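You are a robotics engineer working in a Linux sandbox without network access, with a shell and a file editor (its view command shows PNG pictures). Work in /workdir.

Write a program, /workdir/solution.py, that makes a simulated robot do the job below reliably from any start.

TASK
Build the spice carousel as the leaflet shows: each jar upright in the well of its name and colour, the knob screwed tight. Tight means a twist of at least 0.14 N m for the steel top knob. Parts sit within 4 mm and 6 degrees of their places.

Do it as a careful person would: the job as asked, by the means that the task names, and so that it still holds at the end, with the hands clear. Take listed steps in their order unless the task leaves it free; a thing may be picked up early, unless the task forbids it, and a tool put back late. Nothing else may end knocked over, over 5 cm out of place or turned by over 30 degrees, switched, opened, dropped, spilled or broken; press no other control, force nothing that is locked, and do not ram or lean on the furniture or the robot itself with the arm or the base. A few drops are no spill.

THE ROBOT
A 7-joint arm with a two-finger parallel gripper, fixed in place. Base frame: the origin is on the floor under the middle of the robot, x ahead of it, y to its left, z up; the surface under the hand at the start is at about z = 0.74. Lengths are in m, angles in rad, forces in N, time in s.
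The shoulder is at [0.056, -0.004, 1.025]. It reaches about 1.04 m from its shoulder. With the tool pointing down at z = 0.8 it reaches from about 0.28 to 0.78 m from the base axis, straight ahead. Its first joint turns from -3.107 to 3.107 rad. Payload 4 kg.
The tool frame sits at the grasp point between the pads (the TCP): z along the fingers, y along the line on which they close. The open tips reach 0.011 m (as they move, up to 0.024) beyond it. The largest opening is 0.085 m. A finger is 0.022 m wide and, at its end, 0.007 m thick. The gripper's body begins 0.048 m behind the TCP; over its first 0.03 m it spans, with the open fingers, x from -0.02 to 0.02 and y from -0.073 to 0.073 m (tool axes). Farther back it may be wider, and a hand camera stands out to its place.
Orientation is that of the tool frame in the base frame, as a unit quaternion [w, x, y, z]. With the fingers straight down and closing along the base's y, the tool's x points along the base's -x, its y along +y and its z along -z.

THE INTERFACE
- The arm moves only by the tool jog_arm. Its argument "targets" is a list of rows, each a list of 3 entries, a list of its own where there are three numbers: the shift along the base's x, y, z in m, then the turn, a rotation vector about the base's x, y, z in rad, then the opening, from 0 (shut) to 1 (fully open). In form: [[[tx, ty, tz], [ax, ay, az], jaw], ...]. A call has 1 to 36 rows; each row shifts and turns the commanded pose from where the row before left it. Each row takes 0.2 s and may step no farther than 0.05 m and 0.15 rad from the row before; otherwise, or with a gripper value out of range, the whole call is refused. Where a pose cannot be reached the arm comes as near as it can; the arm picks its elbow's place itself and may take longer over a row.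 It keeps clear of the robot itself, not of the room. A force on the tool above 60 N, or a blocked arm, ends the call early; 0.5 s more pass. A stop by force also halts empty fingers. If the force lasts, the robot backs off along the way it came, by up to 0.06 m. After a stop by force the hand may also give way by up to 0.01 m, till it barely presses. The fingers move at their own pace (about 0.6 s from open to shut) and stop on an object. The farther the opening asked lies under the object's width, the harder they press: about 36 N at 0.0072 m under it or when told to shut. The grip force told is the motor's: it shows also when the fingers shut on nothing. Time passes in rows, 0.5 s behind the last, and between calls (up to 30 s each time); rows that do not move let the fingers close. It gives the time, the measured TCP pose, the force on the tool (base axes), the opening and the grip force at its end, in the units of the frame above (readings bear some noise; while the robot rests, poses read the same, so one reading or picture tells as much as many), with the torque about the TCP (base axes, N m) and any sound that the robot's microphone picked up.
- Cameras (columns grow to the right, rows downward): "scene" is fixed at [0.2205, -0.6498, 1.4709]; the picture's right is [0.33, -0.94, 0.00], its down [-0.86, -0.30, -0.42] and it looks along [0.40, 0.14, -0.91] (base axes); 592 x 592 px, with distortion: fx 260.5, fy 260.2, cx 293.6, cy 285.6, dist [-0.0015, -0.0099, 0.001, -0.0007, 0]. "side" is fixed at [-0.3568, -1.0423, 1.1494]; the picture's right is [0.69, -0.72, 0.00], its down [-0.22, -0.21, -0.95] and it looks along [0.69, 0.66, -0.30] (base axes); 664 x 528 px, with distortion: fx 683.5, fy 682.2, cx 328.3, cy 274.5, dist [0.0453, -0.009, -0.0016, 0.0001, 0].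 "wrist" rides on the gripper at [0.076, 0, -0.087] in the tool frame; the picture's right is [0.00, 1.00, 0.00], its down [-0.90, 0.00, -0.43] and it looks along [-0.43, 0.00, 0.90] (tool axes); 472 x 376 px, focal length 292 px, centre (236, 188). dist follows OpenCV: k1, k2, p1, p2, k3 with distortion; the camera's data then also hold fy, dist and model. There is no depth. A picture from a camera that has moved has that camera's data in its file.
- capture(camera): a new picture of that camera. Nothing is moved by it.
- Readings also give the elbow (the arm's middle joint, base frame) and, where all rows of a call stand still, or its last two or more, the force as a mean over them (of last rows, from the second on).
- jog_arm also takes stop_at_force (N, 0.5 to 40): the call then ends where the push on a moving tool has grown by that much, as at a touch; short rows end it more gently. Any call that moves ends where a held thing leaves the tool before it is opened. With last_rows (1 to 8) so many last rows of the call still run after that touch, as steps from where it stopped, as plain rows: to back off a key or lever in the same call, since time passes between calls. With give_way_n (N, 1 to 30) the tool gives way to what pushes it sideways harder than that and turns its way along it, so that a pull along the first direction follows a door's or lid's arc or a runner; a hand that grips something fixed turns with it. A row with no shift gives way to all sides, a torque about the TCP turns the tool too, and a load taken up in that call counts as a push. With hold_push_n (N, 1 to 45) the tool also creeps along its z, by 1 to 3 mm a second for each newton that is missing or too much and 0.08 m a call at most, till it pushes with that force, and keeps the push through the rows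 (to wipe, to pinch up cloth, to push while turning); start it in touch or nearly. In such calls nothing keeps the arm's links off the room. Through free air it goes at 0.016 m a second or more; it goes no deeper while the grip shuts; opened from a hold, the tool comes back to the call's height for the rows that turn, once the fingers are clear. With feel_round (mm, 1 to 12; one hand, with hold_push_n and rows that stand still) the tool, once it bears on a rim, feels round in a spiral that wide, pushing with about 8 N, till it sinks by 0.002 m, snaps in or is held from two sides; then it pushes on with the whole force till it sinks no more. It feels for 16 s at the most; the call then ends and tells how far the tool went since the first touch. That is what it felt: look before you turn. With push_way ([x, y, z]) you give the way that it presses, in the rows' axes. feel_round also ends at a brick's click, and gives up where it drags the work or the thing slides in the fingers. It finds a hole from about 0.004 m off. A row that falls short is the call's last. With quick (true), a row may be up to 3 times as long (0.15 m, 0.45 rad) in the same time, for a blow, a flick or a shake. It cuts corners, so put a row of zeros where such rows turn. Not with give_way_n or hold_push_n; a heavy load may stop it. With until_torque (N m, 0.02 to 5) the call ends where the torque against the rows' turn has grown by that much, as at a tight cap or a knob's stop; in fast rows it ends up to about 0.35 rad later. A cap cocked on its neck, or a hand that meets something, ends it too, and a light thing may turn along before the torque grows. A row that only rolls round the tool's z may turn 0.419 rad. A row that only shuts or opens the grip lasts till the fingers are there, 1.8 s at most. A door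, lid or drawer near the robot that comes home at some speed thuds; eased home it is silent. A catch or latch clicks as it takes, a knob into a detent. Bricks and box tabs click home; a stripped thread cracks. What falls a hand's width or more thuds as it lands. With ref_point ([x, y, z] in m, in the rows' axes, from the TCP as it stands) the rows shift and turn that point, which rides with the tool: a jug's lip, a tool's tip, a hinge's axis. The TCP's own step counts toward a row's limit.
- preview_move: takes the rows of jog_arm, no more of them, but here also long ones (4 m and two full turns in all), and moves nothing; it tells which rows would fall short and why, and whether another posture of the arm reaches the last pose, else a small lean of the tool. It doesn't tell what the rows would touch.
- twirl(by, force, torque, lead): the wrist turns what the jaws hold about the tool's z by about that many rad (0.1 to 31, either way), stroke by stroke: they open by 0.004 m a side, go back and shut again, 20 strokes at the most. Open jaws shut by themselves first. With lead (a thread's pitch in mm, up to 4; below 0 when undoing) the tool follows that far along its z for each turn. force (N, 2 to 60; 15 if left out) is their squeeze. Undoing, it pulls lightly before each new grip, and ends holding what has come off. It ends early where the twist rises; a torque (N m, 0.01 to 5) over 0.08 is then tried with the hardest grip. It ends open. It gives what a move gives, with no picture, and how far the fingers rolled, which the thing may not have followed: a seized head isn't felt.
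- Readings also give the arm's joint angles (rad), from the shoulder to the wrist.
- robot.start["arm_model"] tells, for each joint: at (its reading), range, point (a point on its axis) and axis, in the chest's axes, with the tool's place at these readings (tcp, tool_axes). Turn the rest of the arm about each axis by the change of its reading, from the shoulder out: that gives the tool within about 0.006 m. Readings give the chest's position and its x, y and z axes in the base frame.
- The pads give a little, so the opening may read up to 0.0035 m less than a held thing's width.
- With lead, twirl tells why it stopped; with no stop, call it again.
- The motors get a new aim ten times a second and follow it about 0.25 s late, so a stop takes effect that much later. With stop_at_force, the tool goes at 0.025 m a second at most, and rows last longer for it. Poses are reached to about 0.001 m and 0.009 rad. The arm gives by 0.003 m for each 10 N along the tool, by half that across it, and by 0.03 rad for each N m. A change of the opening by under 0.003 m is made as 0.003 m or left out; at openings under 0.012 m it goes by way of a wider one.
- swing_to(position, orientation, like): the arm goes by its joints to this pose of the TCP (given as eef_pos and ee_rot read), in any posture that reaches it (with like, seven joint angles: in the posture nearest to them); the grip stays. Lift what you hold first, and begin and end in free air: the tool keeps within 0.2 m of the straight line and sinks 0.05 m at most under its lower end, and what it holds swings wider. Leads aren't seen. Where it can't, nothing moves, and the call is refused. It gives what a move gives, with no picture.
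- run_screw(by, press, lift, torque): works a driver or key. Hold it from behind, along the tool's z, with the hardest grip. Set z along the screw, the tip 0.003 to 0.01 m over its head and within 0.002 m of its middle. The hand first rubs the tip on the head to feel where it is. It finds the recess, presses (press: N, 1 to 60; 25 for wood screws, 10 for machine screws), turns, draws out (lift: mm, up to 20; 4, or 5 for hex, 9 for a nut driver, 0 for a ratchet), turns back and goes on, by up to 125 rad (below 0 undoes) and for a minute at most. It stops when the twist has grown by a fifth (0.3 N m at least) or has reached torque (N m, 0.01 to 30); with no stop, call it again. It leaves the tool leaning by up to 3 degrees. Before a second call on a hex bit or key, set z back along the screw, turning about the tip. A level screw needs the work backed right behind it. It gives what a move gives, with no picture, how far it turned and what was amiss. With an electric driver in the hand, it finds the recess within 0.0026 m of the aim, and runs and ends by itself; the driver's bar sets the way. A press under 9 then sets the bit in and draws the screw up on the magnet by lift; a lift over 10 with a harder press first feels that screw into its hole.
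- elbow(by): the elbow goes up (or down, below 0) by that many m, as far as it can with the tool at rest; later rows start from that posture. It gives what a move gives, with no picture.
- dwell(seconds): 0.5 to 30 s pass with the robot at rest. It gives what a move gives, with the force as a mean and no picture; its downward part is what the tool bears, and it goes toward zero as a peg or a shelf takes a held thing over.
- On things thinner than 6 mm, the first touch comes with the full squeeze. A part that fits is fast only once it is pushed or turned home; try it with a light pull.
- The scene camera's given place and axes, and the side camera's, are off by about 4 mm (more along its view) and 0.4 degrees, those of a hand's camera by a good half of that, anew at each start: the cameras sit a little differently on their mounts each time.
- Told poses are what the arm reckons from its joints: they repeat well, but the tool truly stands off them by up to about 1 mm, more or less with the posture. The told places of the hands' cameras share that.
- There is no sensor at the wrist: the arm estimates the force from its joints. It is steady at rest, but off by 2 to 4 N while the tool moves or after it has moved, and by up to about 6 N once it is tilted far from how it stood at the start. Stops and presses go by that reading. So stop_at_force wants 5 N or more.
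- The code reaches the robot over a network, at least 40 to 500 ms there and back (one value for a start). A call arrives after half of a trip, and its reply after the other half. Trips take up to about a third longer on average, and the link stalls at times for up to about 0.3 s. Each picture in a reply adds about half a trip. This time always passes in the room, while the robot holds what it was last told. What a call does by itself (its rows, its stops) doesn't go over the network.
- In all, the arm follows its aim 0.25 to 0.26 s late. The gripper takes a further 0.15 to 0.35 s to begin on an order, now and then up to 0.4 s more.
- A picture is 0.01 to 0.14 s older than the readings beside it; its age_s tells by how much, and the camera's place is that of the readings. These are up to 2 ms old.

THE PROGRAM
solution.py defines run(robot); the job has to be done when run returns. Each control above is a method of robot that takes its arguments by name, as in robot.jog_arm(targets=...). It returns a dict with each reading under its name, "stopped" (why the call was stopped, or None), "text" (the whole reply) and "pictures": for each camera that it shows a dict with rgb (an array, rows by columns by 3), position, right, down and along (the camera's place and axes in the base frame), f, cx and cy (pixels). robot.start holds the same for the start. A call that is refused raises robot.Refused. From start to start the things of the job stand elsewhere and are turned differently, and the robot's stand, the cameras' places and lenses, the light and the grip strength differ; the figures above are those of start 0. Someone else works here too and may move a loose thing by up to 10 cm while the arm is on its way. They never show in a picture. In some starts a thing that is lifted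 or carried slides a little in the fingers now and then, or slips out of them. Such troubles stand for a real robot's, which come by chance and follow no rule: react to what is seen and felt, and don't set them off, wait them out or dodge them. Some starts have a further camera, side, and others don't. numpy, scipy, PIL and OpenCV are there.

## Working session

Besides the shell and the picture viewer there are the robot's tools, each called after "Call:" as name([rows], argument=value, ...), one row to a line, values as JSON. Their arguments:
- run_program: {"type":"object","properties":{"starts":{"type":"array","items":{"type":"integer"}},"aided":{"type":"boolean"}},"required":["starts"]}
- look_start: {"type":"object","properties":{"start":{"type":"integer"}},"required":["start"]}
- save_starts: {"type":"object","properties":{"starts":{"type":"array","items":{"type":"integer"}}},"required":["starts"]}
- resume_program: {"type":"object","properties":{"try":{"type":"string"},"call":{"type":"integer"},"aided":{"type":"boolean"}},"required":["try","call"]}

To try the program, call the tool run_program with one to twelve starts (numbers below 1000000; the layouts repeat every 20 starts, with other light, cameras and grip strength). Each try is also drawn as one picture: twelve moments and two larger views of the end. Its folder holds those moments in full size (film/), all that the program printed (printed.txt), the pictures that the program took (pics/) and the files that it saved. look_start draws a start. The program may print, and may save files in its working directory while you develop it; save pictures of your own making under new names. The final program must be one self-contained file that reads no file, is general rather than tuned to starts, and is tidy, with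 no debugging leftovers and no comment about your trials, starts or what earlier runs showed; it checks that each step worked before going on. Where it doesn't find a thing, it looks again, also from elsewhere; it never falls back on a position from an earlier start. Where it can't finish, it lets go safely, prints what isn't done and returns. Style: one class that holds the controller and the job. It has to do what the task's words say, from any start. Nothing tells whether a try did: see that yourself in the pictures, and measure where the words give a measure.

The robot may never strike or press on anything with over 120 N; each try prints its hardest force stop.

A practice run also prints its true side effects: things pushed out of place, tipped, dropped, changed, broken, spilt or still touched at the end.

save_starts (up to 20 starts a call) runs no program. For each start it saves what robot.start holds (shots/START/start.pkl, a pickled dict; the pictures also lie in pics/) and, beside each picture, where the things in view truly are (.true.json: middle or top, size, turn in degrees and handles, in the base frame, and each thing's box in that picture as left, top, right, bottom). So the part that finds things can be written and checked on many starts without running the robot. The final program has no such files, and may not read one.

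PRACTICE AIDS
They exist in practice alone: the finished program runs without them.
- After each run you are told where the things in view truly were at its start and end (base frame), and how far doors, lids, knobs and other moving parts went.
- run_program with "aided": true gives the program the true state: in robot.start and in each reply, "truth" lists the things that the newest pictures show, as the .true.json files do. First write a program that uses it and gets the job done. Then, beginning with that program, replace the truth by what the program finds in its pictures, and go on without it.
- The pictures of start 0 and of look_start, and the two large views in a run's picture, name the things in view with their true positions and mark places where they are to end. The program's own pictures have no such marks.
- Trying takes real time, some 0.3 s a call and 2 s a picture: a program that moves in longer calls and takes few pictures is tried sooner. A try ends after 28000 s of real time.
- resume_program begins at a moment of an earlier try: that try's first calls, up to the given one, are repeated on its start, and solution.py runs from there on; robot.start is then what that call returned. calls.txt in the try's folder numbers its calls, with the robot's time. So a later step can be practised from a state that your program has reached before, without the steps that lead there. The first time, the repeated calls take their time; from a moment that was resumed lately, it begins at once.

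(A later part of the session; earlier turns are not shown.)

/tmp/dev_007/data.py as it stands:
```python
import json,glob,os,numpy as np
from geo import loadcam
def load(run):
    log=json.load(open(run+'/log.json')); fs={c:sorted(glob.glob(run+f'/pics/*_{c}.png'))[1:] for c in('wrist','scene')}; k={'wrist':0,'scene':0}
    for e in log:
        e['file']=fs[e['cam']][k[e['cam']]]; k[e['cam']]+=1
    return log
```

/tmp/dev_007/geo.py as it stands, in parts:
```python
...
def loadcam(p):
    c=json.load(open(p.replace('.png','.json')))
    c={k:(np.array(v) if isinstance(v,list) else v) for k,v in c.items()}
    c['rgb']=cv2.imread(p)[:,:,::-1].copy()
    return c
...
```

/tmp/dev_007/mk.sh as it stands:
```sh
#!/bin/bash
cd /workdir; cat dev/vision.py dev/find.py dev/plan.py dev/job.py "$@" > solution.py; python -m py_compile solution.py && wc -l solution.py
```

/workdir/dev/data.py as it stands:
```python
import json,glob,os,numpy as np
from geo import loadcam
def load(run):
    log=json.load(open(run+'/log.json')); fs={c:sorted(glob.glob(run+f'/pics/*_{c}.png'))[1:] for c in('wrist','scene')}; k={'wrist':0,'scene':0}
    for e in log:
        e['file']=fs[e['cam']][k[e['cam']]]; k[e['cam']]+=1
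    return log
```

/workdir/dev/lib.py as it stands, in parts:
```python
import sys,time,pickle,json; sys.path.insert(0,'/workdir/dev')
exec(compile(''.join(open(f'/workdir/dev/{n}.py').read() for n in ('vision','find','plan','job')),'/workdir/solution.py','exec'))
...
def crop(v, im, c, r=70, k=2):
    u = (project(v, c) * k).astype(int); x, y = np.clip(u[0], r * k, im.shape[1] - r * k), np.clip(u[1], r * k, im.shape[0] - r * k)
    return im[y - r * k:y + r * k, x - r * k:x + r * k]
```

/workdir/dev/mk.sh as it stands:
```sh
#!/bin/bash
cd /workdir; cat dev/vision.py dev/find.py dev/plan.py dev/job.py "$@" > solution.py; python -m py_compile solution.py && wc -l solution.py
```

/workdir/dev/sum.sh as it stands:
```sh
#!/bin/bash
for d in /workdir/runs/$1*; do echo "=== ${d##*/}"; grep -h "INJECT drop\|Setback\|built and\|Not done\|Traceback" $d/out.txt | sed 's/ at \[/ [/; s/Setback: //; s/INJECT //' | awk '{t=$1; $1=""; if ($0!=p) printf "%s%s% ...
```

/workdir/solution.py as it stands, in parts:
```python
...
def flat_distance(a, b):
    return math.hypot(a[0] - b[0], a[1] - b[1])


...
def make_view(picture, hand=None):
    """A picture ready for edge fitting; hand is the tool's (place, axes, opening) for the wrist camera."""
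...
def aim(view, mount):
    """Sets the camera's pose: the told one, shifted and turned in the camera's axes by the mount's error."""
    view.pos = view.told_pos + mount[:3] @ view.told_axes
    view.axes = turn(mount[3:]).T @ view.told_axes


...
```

Call:
run_program(starts=[32,42,44,58,51], aided=true)

```text
start 32: the program ran to its end; ended at 861 s after 373 calls; force stops 0; side effects: none; picture: runs/016_start32/film.png
truly, at the start (base frame, m): carousel base middle [0.444, -0.454, 0.829], turned -132.0 degrees; steel bearing middle [0.415, -0.278, 0.756], turned -132.0 degrees; chili jar middle [0.714, -0.261, 0.781], turned -146.0 degrees; cayenne jar middle [0.588, -0.147, 0.781], turned -123.0 degrees; turmeric jar middle [0.699, -0.151, 0.781], turned -112.0 degrees; sumac jar middle [0.637, -0.094, 0.781], turned -138.0 degrees; pepper jar middle [0.651, -0.204, 0.781], turned -129.0 degrees; walnut tier middle [0.571, -0.315, 0.768], turned -132.0 degrees; thyme jar middle [0.216, -0.684, 0.781], turned -146.0 degrees; juniper jar middle [0.104, -0.68, 0.781], turned -123.0 degrees; salt jar middle [0.167, -0.737, 0.781], turned -112.0 degrees; clove jar middle [0.153, -0.627, 0.781], turned -138.0 degrees; bamboo tier middle [0.318, -0.593, 0.768], turned -132.0 degrees; black spacer middle [0.287, -0.426, 0.778], turned -132.0 degrees; steel top knob middle [0.23, -0.482, 0.776], turned -132.0 degrees; wide grey board middle [0.415, -0.427, 0.746], turned -132.0 degrees
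truly, at the end (base frame, m): carousel base middle [0.445, -0.454, 0.829], turned -132.0 degrees; steel bearing middle [0.444, -0.454, 0.77], turned -132.0 degrees; chili jar middle [0.4, -0.414, 0.808], turned -151.0 degrees; cayenne jar middle [0.394, -0.485, 0.808], turned -119.0 degrees; turmeric jar middle [0.459, -0.513, 0.808], turned -117.0 degrees; sumac jar middle [0.505, -0.461, 0.808], turned -143.0 degrees; pepper jar middle [0.468, -0.398, 0.808], turned -135.0 degrees; walnut tier middle [0.445, -0.454, 0.791], turned -131.0 degrees; thyme jar middle [0.402, -0.413, 0.892], turned -152.0 degrees; juniper jar middle [0.405, -0.497, 0.892], turned -118.0 degrees; salt jar middle [0.49, -0.494, 0.892], turned -103.0 degrees; clove jar middle [0.485, -0.409, 0.892], turned -140.0 degrees; bamboo tier middle [0.445, -0.454, 0.875], turned -132.0 degrees; black spacer middle [0.444, -0.455, 0.833], turned -132.0 degrees; steel top knob middle [0.445, -0.454, 0.916], turned -129.0 degrees

start 42: the program ran to its end; ended at 934 s after 440 calls; force stops 0; side effects: none; picture: runs/016_start42/film.png
truly, at the start (base frame, m): carousel base middle [0.447, -0.454, 0.829], turned -136.0 degrees; steel bearing middle [0.429, -0.277, 0.756], turned -136.0 degrees; chili jar middle [0.728, -0.279, 0.781], turned -150.0 degrees; cayenne jar middle [0.61, -0.157, 0.781], turned -127.0 degrees; turmeric jar middle [0.721, -0.168, 0.781], turned -116.0 degrees; sumac jar middle [0.662, -0.107, 0.781], turned -142.0 degrees; pepper jar middle [0.669, -0.218, 0.781], turned -133.0 degrees; walnut tier middle [0.582, -0.323, 0.768], turned -136.0 degrees; thyme jar middle [0.204, -0.669, 0.781], turned -150.0 degrees; juniper jar middle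 [0.093, -0.657, 0.781], turned -127.0 degrees; salt jar middle [0.152, -0.719, 0.781], turned -116.0 degrees; clove jar middle [0.144, -0.607, 0.781], turned -142.0 degrees; bamboo tier middle [0.312, -0.585, 0.768], turned -136.0 degrees; black spacer middle [0.292, -0.416, 0.778], turned -136.0 degrees; steel top knob middle [0.231, -0.468, 0.776], turned -136.0 degrees; wide grey board middle [0.419, -0.425, 0.746], turned -136.0 degrees
truly, at the end (base frame, m): carousel base middle [0.447, -0.454, 0.829], turned -136.0 degrees; steel bearing middle [0.446, -0.454, 0.77], turned -135.0 degrees; chili jar middle [0.406, -0.411, 0.808], turned -150.0 degrees; cayenne jar middle [0.393, -0.48, 0.808], turned -127.0 degrees; turmeric jar middle [0.455, -0.514, 0.808], turned -116.0 degrees; sumac jar middle [0.507, -0.465, 0.808], turned -142.0 degrees; pepper jar middle [0.475, -0.4, 0.808], turned -125.0 degrees; walnut tier middle [0.447, -0.454, 0.791], turned -136.0 degrees; thyme jar middle [0.408, -0.409, 0.892], turned -156.0 degrees; juniper jar middle [0.403, -0.493, 0.892], turned -126.0 degrees; salt jar middle [0.487, -0.499, 0.892], turned -115.0 degrees; clove jar middle [0.492, -0.413, 0.892], turned -138.0 degrees; bamboo tier middle [0.447, -0.454, 0.875], turned -138.0 degrees; black spacer middle [0.447, -0.454, 0.833], turned -136.0 degrees; steel top knob middle [0.447, -0.454, 0.916], turned -133.0 degrees

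start 44: the program ran to its end; ended at 1043 s after 436 calls; force stops 0; side effects: none; picture: runs/016_start44/film.png
truly, at the start (base frame, m): carousel base middle [0.451, -0.426, 0.829], turned -134.0 degrees; steel bearing middle [0.428, -0.249, 0.756], turned -134.0 degrees; chili jar middle [0.728, -0.243, 0.781], turned -148.0 degrees; cayenne jar middle [0.606, -0.124, 0.781], turned -125.0 degrees; turmeric jar middle [0.717, -0.132, 0.781], turned -114.0 degrees; sumac jar middle [0.657, -0.073, 0.781], turned -140.0 degrees; pepper jar middle [0.667, -0.184, 0.781], turned -131.0 degrees; walnut tier middle [0.583, -0.291, 0.768], turned -134.0 degrees; thyme jar middle [0.214, -0.647, 0.781], turned -148.0 degrees; juniper jar middle [0.103, -0.639, 0.781], turned -125.0 degrees; salt jar middle [0.164, -0.699, 0.781], turned -114.0 degrees; clove jar middle [0.153, -0.588, 0.781], turned -140.0 degrees; bamboo tier middle [0.32, -0.56, 0.768], turned -134.0 degrees; black spacer middle [0.295, -0.392, 0.778], turned -134.0 degrees; steel top knob middle [0.236, -0.446, 0.776], turned -134.0 degrees; wide grey board middle [0.423, -0.398, 0.746], turned -134.0 degrees
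truly, at the end (base frame, m): carousel base middle [0.451, -0.426, 0.829], turned -134.0 degrees; steel bearing middle [0.451, -0.426, 0.77], turned -134.0 degrees; chili jar middle [0.408, -0.384, 0.808], turned -147.0 degrees; cayenne jar middle [0.398, -0.455, 0.808], turned -120.0 degrees; turmeric jar middle [0.462, -0.485, 0.808], turned -113.0 degrees; sumac jar middle [0.511, -0.435, 0.808], turned -138.0 degrees; pepper jar middle [0.478, -0.372, 0.808], turned -129.0 degrees; walnut tier middle [0.452, -0.426, 0.791], turned -134.0 degrees; thyme jar middle [0.41, -0.384, 0.892], turned -153.0 degrees; juniper jar middle [0.409, -0.468, 0.892], turned -112.0 degrees; salt jar middle [0.494, -0.467, 0.892], turned -107.0 degrees; clove jar middle [0.494, -0.383, 0.892], turned -144.0 degrees; bamboo tier middle [0.452, -0.426, 0.875], turned -134.0 degrees; black spacer middle [0.452, -0.426, 0.833], turned -135.0 degrees; steel top knob middle [0.451, -0.426, 0.917], turned -129.0 degrees

start 58: the program ran to its end; ended at 830 s after 373 calls; force stops 0; side effects: none; picture: runs/016_start58/film.png
truly, at the start (base frame, m): carousel base middle [0.458, -0.441, 0.829], turned -136.0 degrees; steel bearing middle [0.44, -0.264, 0.756], turned -136.0 degrees; chili jar middle [0.74, -0.267, 0.781], turned -150.0 degrees; cayenne jar middle [0.622, -0.145, 0.781], turned -127.0 degrees; turmeric jar middle [0.733, -0.156, 0.781], turned -116.0 degrees; sumac jar middle [0.674, -0.095, 0.781], turned -142.0 degrees; pepper jar middle [0.681, -0.206, 0.781], turned -133.0 degrees; walnut tier middle [0.594, -0.311, 0.768], turned -136.0 degrees; thyme jar middle [0.215, -0.656, 0.781], turned -150.0 degrees; juniper jar middle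 [0.104, -0.644, 0.781], turned -127.0 degrees; salt jar middle [0.163, -0.706, 0.781], turned -116.0 degrees; clove jar middle [0.156, -0.594, 0.781], turned -142.0 degrees; bamboo tier middle [0.323, -0.572, 0.768], turned -136.0 degrees; black spacer middle [0.303, -0.403, 0.778], turned -136.0 degrees; steel top knob middle [0.242, -0.455, 0.776], turned -136.0 degrees
truly, at the end (base frame, m): carousel base middle [0.458, -0.442, 0.829], turned -136.0 degrees; steel bearing middle [0.458, -0.442, 0.77], turned -134.0 degrees; chili jar middle [0.417, -0.399, 0.808], turned -151.0 degrees; cayenne jar middle [0.405, -0.468, 0.808], turned -127.0 degrees; turmeric jar middle [0.467, -0.502, 0.808], turned -116.0 degrees; sumac jar middle [0.518, -0.452, 0.808], turned -141.0 degrees; pepper jar middle [0.487, -0.389, 0.808], turned -132.0 degrees; walnut tier middle [0.459, -0.442, 0.791], turned -136.0 degrees; thyme jar middle [0.419, -0.397, 0.892], turned -147.0 degrees; juniper jar middle [0.414, -0.482, 0.892], turned -125.0 degrees; salt jar middle [0.5, -0.485, 0.892], turned -110.0 degrees; clove jar middle [0.502, -0.4, 0.892], turned -137.0 degrees; bamboo tier middle [0.459, -0.441, 0.875], turned -137.0 degrees; black spacer middle [0.458, -0.442, 0.833], turned -136.0 degrees; steel top knob middle [0.458, -0.442, 0.917], turned -130.0 degrees

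start 51: the program ran to its end; ended at 797 s after 351 calls; force stops 0; side effects: none; picture: runs/016_start51/film.png
truly, at the start (base frame, m): carousel base middle [0.434, -0.444, 0.829], turned -135.0 degrees; steel bearing middle [0.412, -0.267, 0.756], turned -135.0 degrees; chili jar middle [0.712, -0.263, 0.781], turned -149.0 degrees; cayenne jar middle [0.591, -0.144, 0.781], turned -126.0 degrees; turmeric jar middle [0.702, -0.152, 0.781], turned -115.0 degrees; sumac jar middle [0.642, -0.093, 0.781], turned -141.0 degrees; pepper jar middle [0.652, -0.204, 0.781], turned -132.0 degrees; walnut tier middle [0.567, -0.311, 0.768], turned -135.0 degrees; thyme jar middle [0.195, -0.663, 0.781], turned -149.0 degrees; juniper jar middle [0.084, -0.654, 0.781], turned -126.0 degrees; salt jar middle [0.144, -0.714, 0.781], turned -115.0 degrees; clove jar middle [0.135, -0.603, 0.781], turned -141.0 degrees; bamboo tier middle [0.302, -0.577, 0.768], turned -135.0 degrees; black spacer middle [0.278, -0.409, 0.778], turned -135.0 degrees; steel top knob middle [0.218, -0.462, 0.776], turned -135.0 degrees; wide grey board middle [0.406, -0.416, 0.746], turned -135.0 degrees
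truly, at the end (base frame, m): carousel base middle [0.434, -0.444, 0.829], turned -135.0 degrees; steel bearing middle [0.434, -0.445, 0.77], turned -135.0 degrees; chili jar middle [0.392, -0.403, 0.808], turned -147.0 degrees; cayenne jar middle [0.381, -0.473, 0.808], turned -124.0 degrees; turmeric jar middle [0.445, -0.503, 0.808], turned -113.0 degrees; sumac jar middle [0.494, -0.453, 0.808], turned -139.0 degrees; pepper jar middle [0.46, -0.39, 0.808], turned -129.0 degrees; walnut tier middle [0.434, -0.444, 0.791], turned -134.0 degrees; thyme jar middle [0.393, -0.4, 0.892], turned -144.0 degrees; juniper jar middle [0.392, -0.485, 0.892], turned -122.0 degrees; salt jar middle [0.477, -0.486, 0.892], turned -110.0 degrees; clove jar middle [0.477, -0.401, 0.892], turned -135.0 degrees; bamboo tier middle [0.434, -0.444, 0.875], turned -135.0 degrees; black spacer middle [0.434, -0.444, 0.833], turned -135.0 degrees; steel top knob middle [0.434, -0.444, 0.916], turned -133.0 degrees
```

```bash
cd /workdir; dev/sum.sh 016; grep -h twirl runs/016_*/out.txt | cut -c1-190; dev/mk.sh; awk 'length>120' solution.py; grep -c "development" solution.py; mkdir -p dev/keep017; cp dev/{vision,find,plan,job}.py dev/keep017/; cp solution.py dev/solution_run017.py
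```

```text
=== 016_start32
445.8 thyme has been moved; 861.0 The carousel is built and knob is tight.

=== 016_start42
190.9 pepper slip; 445.8 bamboo tier slip; 527.2 thyme slip; 933.6 The carousel is built and knob is tight.

=== 016_start44
281.6 cayenne slip; 684.5 juniper slip +; 1042.6 The carousel is built and knob is tight.

=== 016_start51
796.5 The carousel is built and knob is tight.

=== 016_start58
316.8 sumac has been moved; 830.3 The carousel is built and knob is tight.

 722.6     twirl [0.4446, -0.4544, 0.9517] F [-0.2, 1.8, 0.4] gap 0.0444   15.533
 794.6     twirl [0.4445, -0.454, 0.9486] F [0.2, 1.0, -1.2] gap 0.0444   15.708
 834.9     twirl [0.4443, -0.4542, 0.947] F [0.4, 1.0, -0.1] gap 0.0449 the twist at the wrist rose to the torque asked for  5.62
 796.0     twirl [0.4467, -0.4543, 0.9509] F [-0.1, -0.4, -0.6] gap 0.0448   15.533
 868.1     twirl [0.447, -0.4542, 0.9488] F [2.2, -0.3, 0.3] gap 0.0448   15.708
 908.4     twirl [0.4466, -0.454, 0.9483] F [1.5, 0.8, -0.4] gap 0.0448 the twist at the wrist rose to the torque asked for  5.62
 896.1     twirl [0.451, -0.4258, 0.9521] F [-0.2, 2.0, 1.1] gap 0.0444   15.533
 957.0     twirl [0.4512, -0.4261, 0.9509] F [-0.8, 1.7, 0.5] gap 0.0444   12.566
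1012.1     twirl [0.4512, -0.4259, 0.9507] F [-2.7, 1.2, 1.0] gap 0.0448 the twist at the wrist rose to the torque asked for  8.762
 659.8     twirl [0.4343, -0.4444, 0.9505] F [0.3, 0.0, -1.0] gap 0.0448   15.533
 731.7     twirl [0.4342, -0.4441, 0.949] F [1.0, 0.5, -1.2] gap 0.0444   15.708
 771.2     twirl [0.4337, -0.444, 0.9487] F [-0.1, 2.1, -0.5] gap 0.0448 the twist at the wrist rose to the torque asked for  5.62
 692.5     twirl [0.4584, -0.4417, 0.9504] F [-0.7, 0.3, -0.7] gap 0.0445   15.359
 751.6     twirl [0.4582, -0.4415, 0.948] F [0.8, 2.1, -0.6] gap 0.0445   12.741
 804.8     twirl [0.4583, -0.4417, 0.947] F [-0.4, 1.2, -0.4] gap 0.0445 the twist at the wrist rose to the torque asked for  8.762
1561 solution.py
0
```

Call:
run_program(starts=[122,123,124,125,126,127,128,129,130,131])

```text
start 122: the program ran to its end; ended at 1261 s after 535 calls; force stops 0; side effects: none; picture: runs/017_start122/film.png
truly, at the start (base frame, m): carousel base middle [0.447, -0.454, 0.829], turned -136.0 degrees; steel bearing middle [0.429, -0.277, 0.756], turned -136.0 degrees; chili jar middle [0.728, -0.279, 0.781], turned -150.0 degrees; cayenne jar middle [0.61, -0.157, 0.781], turned -127.0 degrees; turmeric jar middle [0.721, -0.168, 0.781], turned -116.0 degrees; sumac jar middle [0.662, -0.107, 0.781], turned -142.0 degrees; pepper jar middle [0.669, -0.218, 0.781], turned -133.0 degrees; walnut tier middle [0.582, -0.324, 0.768], turned -136.0 degrees; thyme jar middle [0.203, -0.669, 0.781], turned -150.0 degrees; juniper jar middle [0.093, -0.658, 0.781], turned -127.0 degrees; salt jar middle [0.152, -0.719, 0.781], turned -116.0 degrees; clove jar middle [0.144, -0.607, 0.781], turned -142.0 degrees; bamboo tier middle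 [0.312, -0.585, 0.768], turned -136.0 degrees; black spacer middle [0.292, -0.416, 0.778], turned -136.0 degrees; steel top knob middle [0.231, -0.468, 0.776], turned -136.0 degrees
truly, at the end (base frame, m): carousel base middle [0.447, -0.454, 0.829], turned -136.0 degrees; steel bearing middle [0.447, -0.455, 0.77], turned -136.0 degrees; chili jar middle [0.405, -0.412, 0.808], turned -149.0 degrees; cayenne jar middle [0.393, -0.482, 0.808], turned -126.0 degrees; turmeric jar middle [0.457, -0.514, 0.808], turned -114.0 degrees; sumac jar middle [0.507, -0.463, 0.808], turned -141.0 degrees; pepper jar middle [0.474, -0.401, 0.808], turned -128.0 degrees; walnut tier middle [0.447, -0.454, 0.791], turned -135.0 degrees; thyme jar middle [0.408, -0.41, 0.892], turned -147.0 degrees; juniper jar middle [0.403, -0.495, 0.892], turned -125.0 degrees; salt jar middle [0.487, -0.498, 0.892], turned -48.0 degrees; clove jar middle [0.491, -0.413, 0.892], turned -138.0 degrees; bamboo tier middle [0.447, -0.454, 0.875], turned -138.0 degrees; black spacer middle [0.447, -0.455, 0.833], turned -135.0 degrees; steel top knob middle [0.447, -0.454, 0.917], turned -130.0 degrees
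Setback: the salt slipped out of the fingers
Setback: the bamboo tier has been moved
Setback: the bamboo tier has been moved
Setback: the salt slipped out of the fingers
The carousel is built and the knob is tight.

start 123: the program ran to its end; ended at 841 s after 353 calls; force stops 0; side effects: none; picture: runs/017_start123/film.png
truly, at the start (base frame, m): carousel base middle [0.442, -0.458, 0.829], turned -134.0 degrees; steel bearing middle [0.417, -0.282, 0.756], turned -134.0 degrees; chili jar middle [0.716, -0.272, 0.781], turned -148.0 degrees; cayenne jar middle [0.593, -0.155, 0.781], turned -125.0 degrees; turmeric jar middle [0.704, -0.161, 0.781], turned -114.0 degrees; sumac jar middle [0.643, -0.103, 0.781], turned -140.0 degrees; pepper jar middle [0.655, -0.213, 0.781], turned -131.0 degrees; walnut tier middle [0.572, -0.322, 0.768], turned -134.0 degrees; thyme jar middle [0.207, -0.682, 0.781], turned -148.0 degrees; juniper jar middle [0.096, -0.675, 0.781], turned -125.0 degrees; salt jar middle [0.158, -0.734, 0.781], turned -114.0 degrees; clove jar middle [0.146, -0.623, 0.781], turned -140.0 degrees; bamboo tier middle [0.312, -0.594, 0.768], turned -134.0 degrees; black spacer middle [0.286, -0.426, 0.778], turned -134.0 degrees; steel top knob middle [0.227, -0.481, 0.776], turned -134.0 degrees; wide grey board middle [0.413, -0.43, 0.746], turned -134.0 degrees
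truly, at the end (base frame, m): carousel base middle [0.442, -0.458, 0.829], turned -134.0 degrees; steel bearing middle [0.442, -0.459, 0.77], turned -133.0 degrees; chili jar middle [0.399, -0.416, 0.808], turned -145.0 degrees; cayenne jar middle [0.39, -0.487, 0.808], turned -121.0 degrees; turmeric jar middle [0.453, -0.518, 0.808], turned -112.0 degrees; sumac jar middle [0.501, -0.466, 0.808], turned -137.0 degrees; pepper jar middle [0.468, -0.404, 0.808], turned -137.0 degrees; walnut tier middle [0.442, -0.458, 0.791], turned -134.0 degrees; thyme jar middle [0.4, -0.417, 0.892], turned -141.0 degrees; juniper jar middle [0.402, -0.502, 0.892], turned -121.0 degrees; salt jar middle [0.487, -0.499, 0.892], turned -106.0 degrees; clove jar middle [0.484, -0.414, 0.892], turned -141.0 degrees; bamboo tier middle [0.442, -0.458, 0.875], turned -133.0 degrees; black spacer middle [0.442, -0.458, 0.833], turned -134.0 degrees; steel top knob middle [0.442, -0.458, 0.917], turned -128.0 degrees
The carousel is built and the knob is tight.

start 124: the program ran to its end; ended at 935 s after 410 calls; force stops 0; side effects: none; picture: runs/017_start124/film.png
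truly, at the start (base frame, m): carousel base middle [0.451, -0.426, 0.829], turned -134.0 degrees; steel bearing middle [0.428, -0.249, 0.756], turned -134.0 degrees; chili jar middle [0.728, -0.243, 0.781], turned -148.0 degrees; cayenne jar middle [0.606, -0.124, 0.781], turned -125.0 degrees; turmeric jar middle [0.717, -0.132, 0.781], turned -114.0 degrees; sumac jar middle [0.657, -0.073, 0.781], turned -140.0 degrees; pepper jar middle [0.667, -0.184, 0.781], turned -131.0 degrees; walnut tier middle [0.583, -0.291, 0.768], turned -134.0 degrees; thyme jar middle [0.214, -0.647, 0.781], turned -148.0 degrees; juniper jar middle [0.103, -0.639, 0.781], turned -125.0 degrees; salt jar middle [0.164, -0.699, 0.781], turned -114.0 degrees; clove jar middle [0.153, -0.588, 0.781], turned -140.0 degrees; bamboo tier middle [0.32, -0.56, 0.768], turned -134.0 degrees; black spacer middle [0.295, -0.392, 0.778], turned -134.0 degrees; steel top knob middle [0.236, -0.446, 0.776], turned -134.0 degrees; wide grey board middle [0.423, -0.398, 0.746], turned -134.0 degrees
truly, at the end (base frame, m): carousel base middle [0.452, -0.426, 0.829], turned -134.0 degrees; steel bearing middle [0.452, -0.426, 0.77], turned -134.0 degrees; chili jar middle [0.41, -0.384, 0.808], turned -148.0 degrees; cayenne jar middle [0.398, -0.454, 0.808], turned -125.0 degrees; turmeric jar middle [0.461, -0.486, 0.808], turned -107.0 degrees; sumac jar middle [0.511, -0.437, 0.808], turned -135.0 degrees; pepper jar middle [0.479, -0.373, 0.808], turned -130.0 degrees; walnut tier middle [0.452, -0.426, 0.791], turned -136.0 degrees; thyme jar middle [0.41, -0.383, 0.892], turned -144.0 degrees; juniper jar middle [0.409, -0.467, 0.892], turned -122.0 degrees; salt jar middle [0.493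, -0.468, 0.892], turned -103.0 degrees; clove jar middle [0.494, -0.383, 0.892], turned -134.0 degrees; bamboo tier middle [0.452, -0.426, 0.875], turned -136.0 degrees; black spacer middle [0.451, -0.426, 0.833], turned -126.0 degrees; steel top knob middle [0.452, -0.426, 0.917], turned -129.0 degrees
Setback: the walnut tier slipped out of the fingers
Setback: the turmeric slipped out of the fingers
The carousel is built and the knob is tight.

start 125: the program ran to its end; ended at 1347 s after 544 calls; force stops 0; side effects: none; picture: runs/017_start125/film.png
truly, at the start (base frame, m): carousel base middle [0.462, -0.446, 0.829], turned -134.0 degrees; steel bearing middle [0.439, -0.27, 0.756], turned -134.0 degrees; chili jar middle [0.738, -0.263, 0.781], turned -148.0 degrees; cayenne jar middle [0.616, -0.144, 0.781], turned -125.0 degrees; turmeric jar middle [0.728, -0.152, 0.781], turned -114.0 degrees; sumac jar middle [0.667, -0.093, 0.781], turned -140.0 degrees; pepper jar middle [0.677, -0.204, 0.781], turned -131.0 degrees; walnut tier middle [0.593, -0.312, 0.768], turned -134.0 degrees; thyme jar middle [0.226, -0.668, 0.781], turned -148.0 degrees; juniper jar middle [0.115, -0.661, 0.781], turned -125.0 degrees; salt jar middle [0.176, -0.72, 0.781], turned -114.0 degrees; clove jar middle [0.165, -0.609, 0.781], turned -140.0 degrees; bamboo tier middle [0.331, -0.581, 0.768], turned -134.0 degrees; black spacer middle [0.306, -0.413, 0.778], turned -134.0 degrees; steel top knob middle [0.247, -0.467, 0.776], turned -134.0 degrees; wide grey board middle [0.434, -0.419, 0.746], turned -134.0 degrees
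truly, at the end (base frame, m): carousel base middle [0.462, -0.447, 0.829], turned -134.0 degrees; steel bearing middle [0.462, -0.447, 0.77], turned -134.0 degrees; chili jar middle [0.419, -0.407, 0.808], turned -145.0 degrees; cayenne jar middle [0.409, -0.476, 0.808], turned -119.0 degrees; turmeric jar middle [0.475, -0.506, 0.808], turned -124.0 degrees; sumac jar middle [0.522, -0.454, 0.808], turned -137.0 degrees; pepper jar middle [0.487, -0.393, 0.808], turned -139.0 degrees; walnut tier middle [0.463, -0.447, 0.791], turned -133.0 degrees; thyme jar middle [0.42, -0.404, 0.892], turned -143.0 degrees; juniper jar middle [0.42, -0.489, 0.892], turned -121.0 degrees; salt jar middle [0.505, -0.488, 0.892], turned -109.0 degrees; clove jar middle [0.504, -0.403, 0.892], turned 144.0 degrees; bamboo tier middle [0.462, -0.446, 0.875], turned -135.0 degrees; black spacer middle [0.462, -0.447, 0.833], turned -134.0 degrees; steel top knob middle [0.462, -0.447, 0.916], turned -68.0 degrees
Setback: the clove slipped out of the fingers
Setback: the knob slipped out of the fingers
The carousel is built and the knob is tight.

start 126: the program ran to its end; ended at 1217 s after 541 calls; force stops 0; side effects: none; picture: runs/017_start126/film.png
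truly, at the start (base frame, m): carousel base middle [0.454, -0.429, 0.829], turned -136.0 degrees; steel bearing middle [0.436, -0.252, 0.756], turned -136.0 degrees; chili jar middle [0.736, -0.255, 0.781], turned -150.0 degrees; cayenne jar middle [0.618, -0.132, 0.781], turned -127.0 degrees; turmeric jar middle [0.729, -0.144, 0.781], turned -116.0 degrees; sumac jar middle [0.67, -0.083, 0.781], turned -142.0 degrees; pepper jar middle [0.677, -0.194, 0.781], turned -133.0 degrees; walnut tier middle [0.589, -0.299, 0.768], turned -136.0 degrees; thyme jar middle [0.21, -0.643, 0.781], turned -150.0 degrees; juniper jar middle [0.099, -0.631, 0.781], turned -127.0 degrees; salt jar middle [0.158, -0.693, 0.781], turned -116.0 degrees; clove jar middle [0.151, -0.582, 0.781], turned -142.0 degrees; bamboo tier middle [0.318, -0.559, 0.768], turned -136.0 degrees; black spacer middle [0.299, -0.391, 0.778], turned -136.0 degrees; steel top knob middle [0.238, -0.443, 0.776], turned -136.0 degrees
truly, at the end (base frame, m): carousel base middle [0.454, -0.429, 0.829], turned -136.0 degrees; steel bearing middle [0.454, -0.429, 0.77], turned -135.0 degrees; chili jar middle [0.413, -0.385, 0.808], turned -151.0 degrees; cayenne jar middle [0.4, -0.456, 0.808], turned -121.0 degrees; turmeric jar middle [0.462, -0.489, 0.808], turned -120.0 degrees; sumac jar middle [0.513, -0.44, 0.808], turned -144.0 degrees; pepper jar middle [0.482, -0.377, 0.808], turned -132.0 degrees; walnut tier middle [0.454, -0.429, 0.791], turned -136.0 degrees; thyme jar middle [0.414, -0.384, 0.892], turned -139.0 degrees; juniper jar middle [0.411, -0.47, 0.892], turned -124.0 degrees; salt jar middle [0.495, -0.473, 0.892], turned -113.0 degrees; clove jar middle [0.498, -0.387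, 0.892], turned -138.0 degrees; bamboo tier middle [0.454, -0.429, 0.875], turned -137.0 degrees; black spacer middle [0.454, -0.429, 0.833], turned -94.0 degrees; steel top knob middle [0.454, -0.429, 0.917], turned -131.0 degrees
Setback: the cayenne slipped out of the fingers
Setback: the cayenne slipped out of the fingers
Setback: the fingers didn't close on the turmeric
Setback: the spacer slipped out of the fingers
Setback: the thyme slipped out of the fingers
The carousel is built and the knob is tight.

start 127: the program ran to its end; ended at 827 s after 353 calls; force stops 0; side effects: none; picture: runs/017_start127/film.png
truly, at the start (base frame, m): carousel base middle [0.432, -0.46, 0.829], turned -136.0 degrees; steel bearing middle [0.414, -0.283, 0.756], turned -136.0 degrees; chili jar middle [0.714, -0.286, 0.781], turned -150.0 degrees; cayenne jar middle [0.596, -0.163, 0.781], turned -127.0 degrees; turmeric jar middle [0.706, -0.174, 0.781], turned -116.0 degrees; sumac jar middle [0.647, -0.113, 0.781], turned -142.0 degrees; pepper jar middle [0.655, -0.224, 0.781], turned -133.0 degrees; walnut tier middle [0.567, -0.33, 0.768], turned -136.0 degrees; thyme jar middle [0.188, -0.674, 0.781], turned -150.0 degrees; juniper jar middle [0.077, -0.663, 0.781], turned -127.0 degrees; salt jar middle [0.136, -0.724, 0.781], turned -116.0 degrees; clove jar middle [0.129, -0.613, 0.781], turned -142.0 degrees; bamboo tier middle [0.297, -0.591, 0.768], turned -136.0 degrees; black spacer middle [0.277, -0.422, 0.778], turned -136.0 degrees; steel top knob middle [0.216, -0.474, 0.776], turned -136.0 degrees; wide grey board middle [0.404, -0.431, 0.746], turned -136.0 degrees
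truly, at the end (base frame, m): carousel base middle [0.432, -0.46, 0.829], turned -136.0 degrees; steel bearing middle [0.433, -0.461, 0.77], turned -136.0 degrees; chili jar middle [0.391, -0.418, 0.808], turned -151.0 degrees; cayenne jar middle [0.377, -0.487, 0.808], turned -128.0 degrees; turmeric jar middle [0.44, -0.52, 0.808], turned -116.0 degrees; sumac jar middle [0.492, -0.471, 0.808], turned -142.0 degrees; pepper jar middle [0.461, -0.407, 0.808], turned -133.0 degrees; walnut tier middle [0.432, -0.46, 0.791], turned -137.0 degrees; thyme jar middle [0.391, -0.417, 0.892], turned -144.0 degrees; juniper jar middle [0.39, -0.501, 0.892], turned -124.0 degrees; salt jar middle [0.475, -0.503, 0.892], turned -111.0 degrees; clove jar middle [0.475, -0.417, 0.892], turned -136.0 degrees; bamboo tier middle [0.432, -0.46, 0.875], turned -135.0 degrees; black spacer middle [0.432, -0.461, 0.833], turned -136.0 degrees; steel top knob middle [0.432, -0.46, 0.917], turned -130.0 degrees
The carousel is built and the knob is tight.

start 128: the program ran to its end; ended at 797 s after 352 calls; force stops 0; side effects: none; picture: runs/017_start128/film.png
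truly, at the start (base frame, m): carousel base middle [0.455, -0.441, 0.829], turned -135.0 degrees; steel bearing middle [0.435, -0.264, 0.756], turned -135.0 degrees; chili jar middle [0.735, -0.264, 0.781], turned -149.0 degrees; cayenne jar middle [0.616, -0.143, 0.781], turned -126.0 degrees; turmeric jar middle [0.727, -0.153, 0.781], turned -115.0 degrees; sumac jar middle [0.667, -0.092, 0.781], turned -141.0 degrees; pepper jar middle [0.675, -0.203, 0.781], turned -132.0 degrees; walnut tier middle [0.589, -0.31, 0.768], turned -135.0 degrees; thyme jar middle [0.213, -0.658, 0.781], turned -149.0 degrees; juniper jar middle [0.102, -0.648, 0.781], turned -126.0 degrees; salt jar middle [0.162, -0.708, 0.781], turned -115.0 degrees; clove jar middle [0.154, -0.597, 0.781], turned -141.0 degrees; bamboo tier middle [0.321, -0.573, 0.768], turned -135.0 degrees; black spacer middle [0.3, -0.405, 0.778], turned -135.0 degrees; steel top knob middle [0.239, -0.457, 0.776], turned -135.0 degrees; wide grey board middle [0.427, -0.413, 0.746], turned -135.0 degrees
truly, at the end (base frame, m): carousel base middle [0.455, -0.441, 0.829], turned -136.0 degrees; steel bearing middle [0.455, -0.442, 0.77], turned -134.0 degrees; chili jar middle [0.413, -0.399, 0.808], turned -149.0 degrees; cayenne jar middle [0.401, -0.469, 0.808], turned -126.0 degrees; turmeric jar middle [0.465, -0.501, 0.808], turned -115.0 degrees; sumac jar middle [0.515, -0.452, 0.808], turned -141.0 degrees; pepper jar middle [0.483, -0.387, 0.808], turned -132.0 degrees; walnut tier middle [0.455, -0.441, 0.791], turned -135.0 degrees; thyme jar middle [0.414, -0.398, 0.892], turned -144.0 degrees; juniper jar middle [0.413, -0.483, 0.892], turned -123.0 degrees; salt jar middle [0.498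, -0.484, 0.892], turned -111.0 degrees; clove jar middle [0.498, -0.399, 0.892], turned -135.0 degrees; bamboo tier middle [0.455, -0.441, 0.875], turned -136.0 degrees; black spacer middle [0.456, -0.442, 0.833], turned -135.0 degrees; steel top knob middle [0.455, -0.441, 0.917], turned -129.0 degrees
The carousel is built and the knob is tight.

start 129: the program ran to its end; ended at 881 s after 382 calls; force stops 0; side effects: none; picture: runs/017_start129/film.png
truly, at the start (base frame, m): carousel base middle [0.452, -0.457, 0.829], turned -136.0 degrees; steel bearing middle [0.433, -0.28, 0.756], turned -136.0 degrees; chili jar middle [0.733, -0.281, 0.781], turned -150.0 degrees; cayenne jar middle [0.614, -0.159, 0.781], turned -127.0 degrees; turmeric jar middle [0.725, -0.17, 0.781], turned -116.0 degrees; sumac jar middle [0.666, -0.109, 0.781], turned -142.0 degrees; pepper jar middle [0.674, -0.22, 0.781], turned -133.0 degrees; walnut tier middle [0.586, -0.326, 0.768], turned -136.0 degrees; thyme jar middle [0.209, -0.672, 0.781], turned -150.0 degrees; juniper jar middle [0.098, -0.661, 0.781], turned -127.0 degrees; salt jar middle [0.157, -0.722, 0.781], turned -116.0 degrees; clove jar middle [0.15, -0.611, 0.781], turned -142.0 degrees; bamboo tier middle [0.317, -0.588, 0.768], turned -136.0 degrees; black spacer middle [0.297, -0.419, 0.778], turned -136.0 degrees; steel top knob middle [0.236, -0.471, 0.776], turned -136.0 degrees
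truly, at the end (base frame, m): carousel base middle [0.452, -0.457, 0.829], turned -136.0 degrees; steel bearing middle [0.452, -0.457, 0.77], turned -135.0 degrees; chili jar middle [0.411, -0.414, 0.808], turned -138.0 degrees; cayenne jar middle [0.398, -0.484, 0.808], turned -124.0 degrees; turmeric jar middle [0.46, -0.517, 0.808], turned -116.0 degrees; sumac jar middle [0.511, -0.468, 0.808], turned -142.0 degrees; pepper jar middle [0.48, -0.404, 0.808], turned -132.0 degrees; walnut tier middle [0.452, -0.457, 0.791], turned -136.0 degrees; thyme jar middle [0.411, -0.414, 0.892], turned -146.0 degrees; juniper jar middle [0.408, -0.499, 0.892], turned -123.0 degrees; salt jar middle [0.493, -0.499, 0.892], turned -112.0 degrees; clove jar middle [0.494, -0.415, 0.892], turned -138.0 degrees; bamboo tier middle [0.452, -0.457, 0.875], turned -136.0 degrees; black spacer middle [0.451, -0.457, 0.833], turned -136.0 degrees; steel top knob middle [0.452, -0.457, 0.916], turned -133.0 degrees
Setback: the chili slipped out of the fingers
The carousel is built and the knob is tight.

start 130: the program ran to its end; ended at 1016 s after 383 calls; force stops 0; side effects: none; picture: runs/017_start130/film.png
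truly, at the start (base frame, m): carousel base middle [0.452, -0.434, 0.829], turned -134.0 degrees; steel bearing middle [0.428, -0.258, 0.756], turned -134.0 degrees; chili jar middle [0.727, -0.25, 0.781], turned -148.0 degrees; cayenne jar middle [0.605, -0.132, 0.781], turned -125.0 degrees; turmeric jar middle [0.716, -0.139, 0.781], turned -114.0 degrees; sumac jar middle [0.655, -0.08, 0.781], turned -140.0 degrees; pepper jar middle [0.666, -0.191, 0.781], turned -131.0 degrees; walnut tier middle [0.582, -0.299, 0.768], turned -134.0 degrees; thyme jar middle [0.216, -0.657, 0.781], turned -148.0 degrees; juniper jar middle [0.105, -0.65, 0.781], turned -125.0 degrees; salt jar middle [0.166, -0.709, 0.781], turned -114.0 degrees; clove jar middle [0.155, -0.598, 0.781], turned -140.0 degrees; bamboo tier middle [0.321, -0.57, 0.768], turned -134.0 degrees; black spacer middle [0.296, -0.402, 0.778], turned -134.0 degrees; steel top knob middle [0.236, -0.456, 0.776], turned -134.0 degrees; wide grey board middle [0.423, -0.407, 0.746], turned -134.0 degrees
truly, at the end (base frame, m): carousel base middle [0.452, -0.434, 0.829], turned -134.0 degrees; steel bearing middle [0.452, -0.435, 0.77], turned -133.0 degrees; chili jar middle [0.409, -0.394, 0.808], turned -146.0 degrees; cayenne jar middle [0.399, -0.464, 0.808], turned -122.0 degrees; turmeric jar middle [0.464, -0.494, 0.808], turned -111.0 degrees; sumac jar middle [0.512, -0.442, 0.808], turned -137.0 degrees; pepper jar middle [0.478, -0.381, 0.808], turned -143.0 degrees; walnut tier middle [0.452, -0.435, 0.791], turned -133.0 degrees; thyme jar middle [0.41, -0.392, 0.892], turned -152.0 degrees; juniper jar middle [0.41, -0.477, 0.892], turned -120.0 degrees; salt jar middle [0.496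, -0.475, 0.892], turned -108.0 degrees; clove jar middle [0.494, -0.39, 0.892], turned -143.0 degrees; bamboo tier middle [0.452, -0.434, 0.875], turned -134.0 degrees; black spacer middle [0.452, -0.435, 0.833], turned -134.0 degrees; steel top knob middle [0.452, -0.434, 0.917], turned -130.0 degrees
Setback: the walnut tier slipped out of the fingers
The carousel is built and the knob is tight.

start 131: the program ran to its end; ended at 894 s after 379 calls; force stops 0; side effects: none; picture: runs/017_start131/film.png
truly, at the start (base frame, m): carousel base middle [0.434, -0.444, 0.829], turned -135.0 degrees; steel bearing middle [0.412, -0.267, 0.756], turned -135.0 degrees; chili jar middle [0.712, -0.263, 0.781], turned -149.0 degrees; cayenne jar middle [0.591, -0.144, 0.781], turned -126.0 degrees; turmeric jar middle [0.702, -0.152, 0.781], turned -115.0 degrees; sumac jar middle [0.642, -0.093, 0.781], turned -141.0 degrees; pepper jar middle [0.652, -0.204, 0.781], turned -132.0 degrees; walnut tier middle [0.567, -0.311, 0.768], turned -135.0 degrees; thyme jar middle [0.195, -0.663, 0.781], turned -149.0 degrees; juniper jar middle [0.084, -0.654, 0.781], turned -126.0 degrees; salt jar middle [0.144, -0.714, 0.781], turned -115.0 degrees; clove jar middle [0.135, -0.603, 0.781], turned -141.0 degrees; bamboo tier middle [0.302, -0.577, 0.768], turned -135.0 degrees; black spacer middle [0.278, -0.409, 0.778], turned -135.0 degrees; steel top knob middle [0.218, -0.462, 0.776], turned -135.0 degrees; wide grey board middle [0.406, -0.416, 0.746], turned -135.0 degrees
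truly, at the end (base frame, m): carousel base middle [0.434, -0.444, 0.829], turned -135.0 degrees; steel bearing middle [0.434, -0.444, 0.77], turned -134.0 degrees; chili jar middle [0.392, -0.401, 0.808], turned -148.0 degrees; cayenne jar middle [0.381, -0.47, 0.808], turned -125.0 degrees; turmeric jar middle [0.444, -0.503, 0.808], turned -114.0 degrees; sumac jar middle [0.494, -0.454, 0.808], turned -140.0 degrees; pepper jar middle [0.462, -0.391, 0.808], turned -130.0 degrees; walnut tier middle [0.434, -0.444, 0.791], turned -135.0 degrees; thyme jar middle [0.393, -0.401, 0.892], turned -144.0 degrees; juniper jar middle [0.392, -0.486, 0.892], turned -122.0 degrees; salt jar middle [0.476, -0.486, 0.892], turned -111.0 degrees; clove jar middle [0.477, -0.401, 0.892], turned -135.0 degrees; bamboo tier middle [0.434, -0.444, 0.875], turned -135.0 degrees; black spacer middle [0.434, -0.444, 0.833], turned -135.0 degrees; steel top knob middle [0.434, -0.444, 0.916], turned -131.0 degrees
Setback: the fingers didn't close on the knob
The carousel is built and the knob is tight.
```

```bash
cd /workdir; cmp solution.py dev/solution_run017.py && echo "solution.py is the tested build"; cat > /tmp/x.py <<'EOF'
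import sys; sys.path.insert(0,'/workdir/dev')
from lib import *
POST={122:(.447,-.454),123:(.442,-.458),124:(.452,-.426),125:(.462,-.447),126:(.454,-.429),127:(.432,-.46),128:(.455,-.441),129:(.452,-.457),130:(.452,-.434),131:(.434,-.444)}
ims=[]
for s,p in POST.items():
    files=sorted(glob.glob(f'runs/017_start{s}/pics/*wrist.png'),key=lambda f:int(os.path.basename(f).split('_')[0]))[-7:]
    c=np.array([*p,0.92]); best=None
    for f in files:
        v=make_view(loadcam(f)); aim(v,np.zeros(6)); d=flat_distance(v.pos,c)
        if best is None or d<best[0]: best=(d,v)
    v=best[1]; im=crop(v,cv2.resize(v.rgb.astype(np.uint8),None,fx=2,fy=2,interpolation=cv2.INTER_CUBIC),c,150).copy()
    im=cv2.resize(im,(380,380),interpolation=cv2.INTER_AREA); cv2.putText(im,str(s),(5,22),0,0.7,(255,0,255),2); ims.append(im)
while len(ims)%4: ims.append(ims[0]*0)
cv2.imwrite('v/final017.png',np.vstack([np.hstack(ims[i:i+4]) for i in range(0,len(ims),4)])[...,::-1])
EOF
python3 /tmp/x.py; ls runs/017_start122; for s in 122 125 126; do tail -14 runs/017_start$s/calls.txt | head -4 | cut -c1-200; done
```

```text
solution.py is the tested build
calls.txt
film
film.png
pics
printed.txt
solution.py
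522 1247.6 s jog_arm
523 1247.8 s capture
524 1249.6 s jog_arm
525 1249.8 s capture
531 1332.0 s jog_arm
532 1332.3 s capture
533 1334.6 s jog_arm
534 1334.9 s capture
528 1202.7 s jog_arm
529 1202.9 s capture
530 1205.1 s jog_arm
531 1205.4 s capture
```

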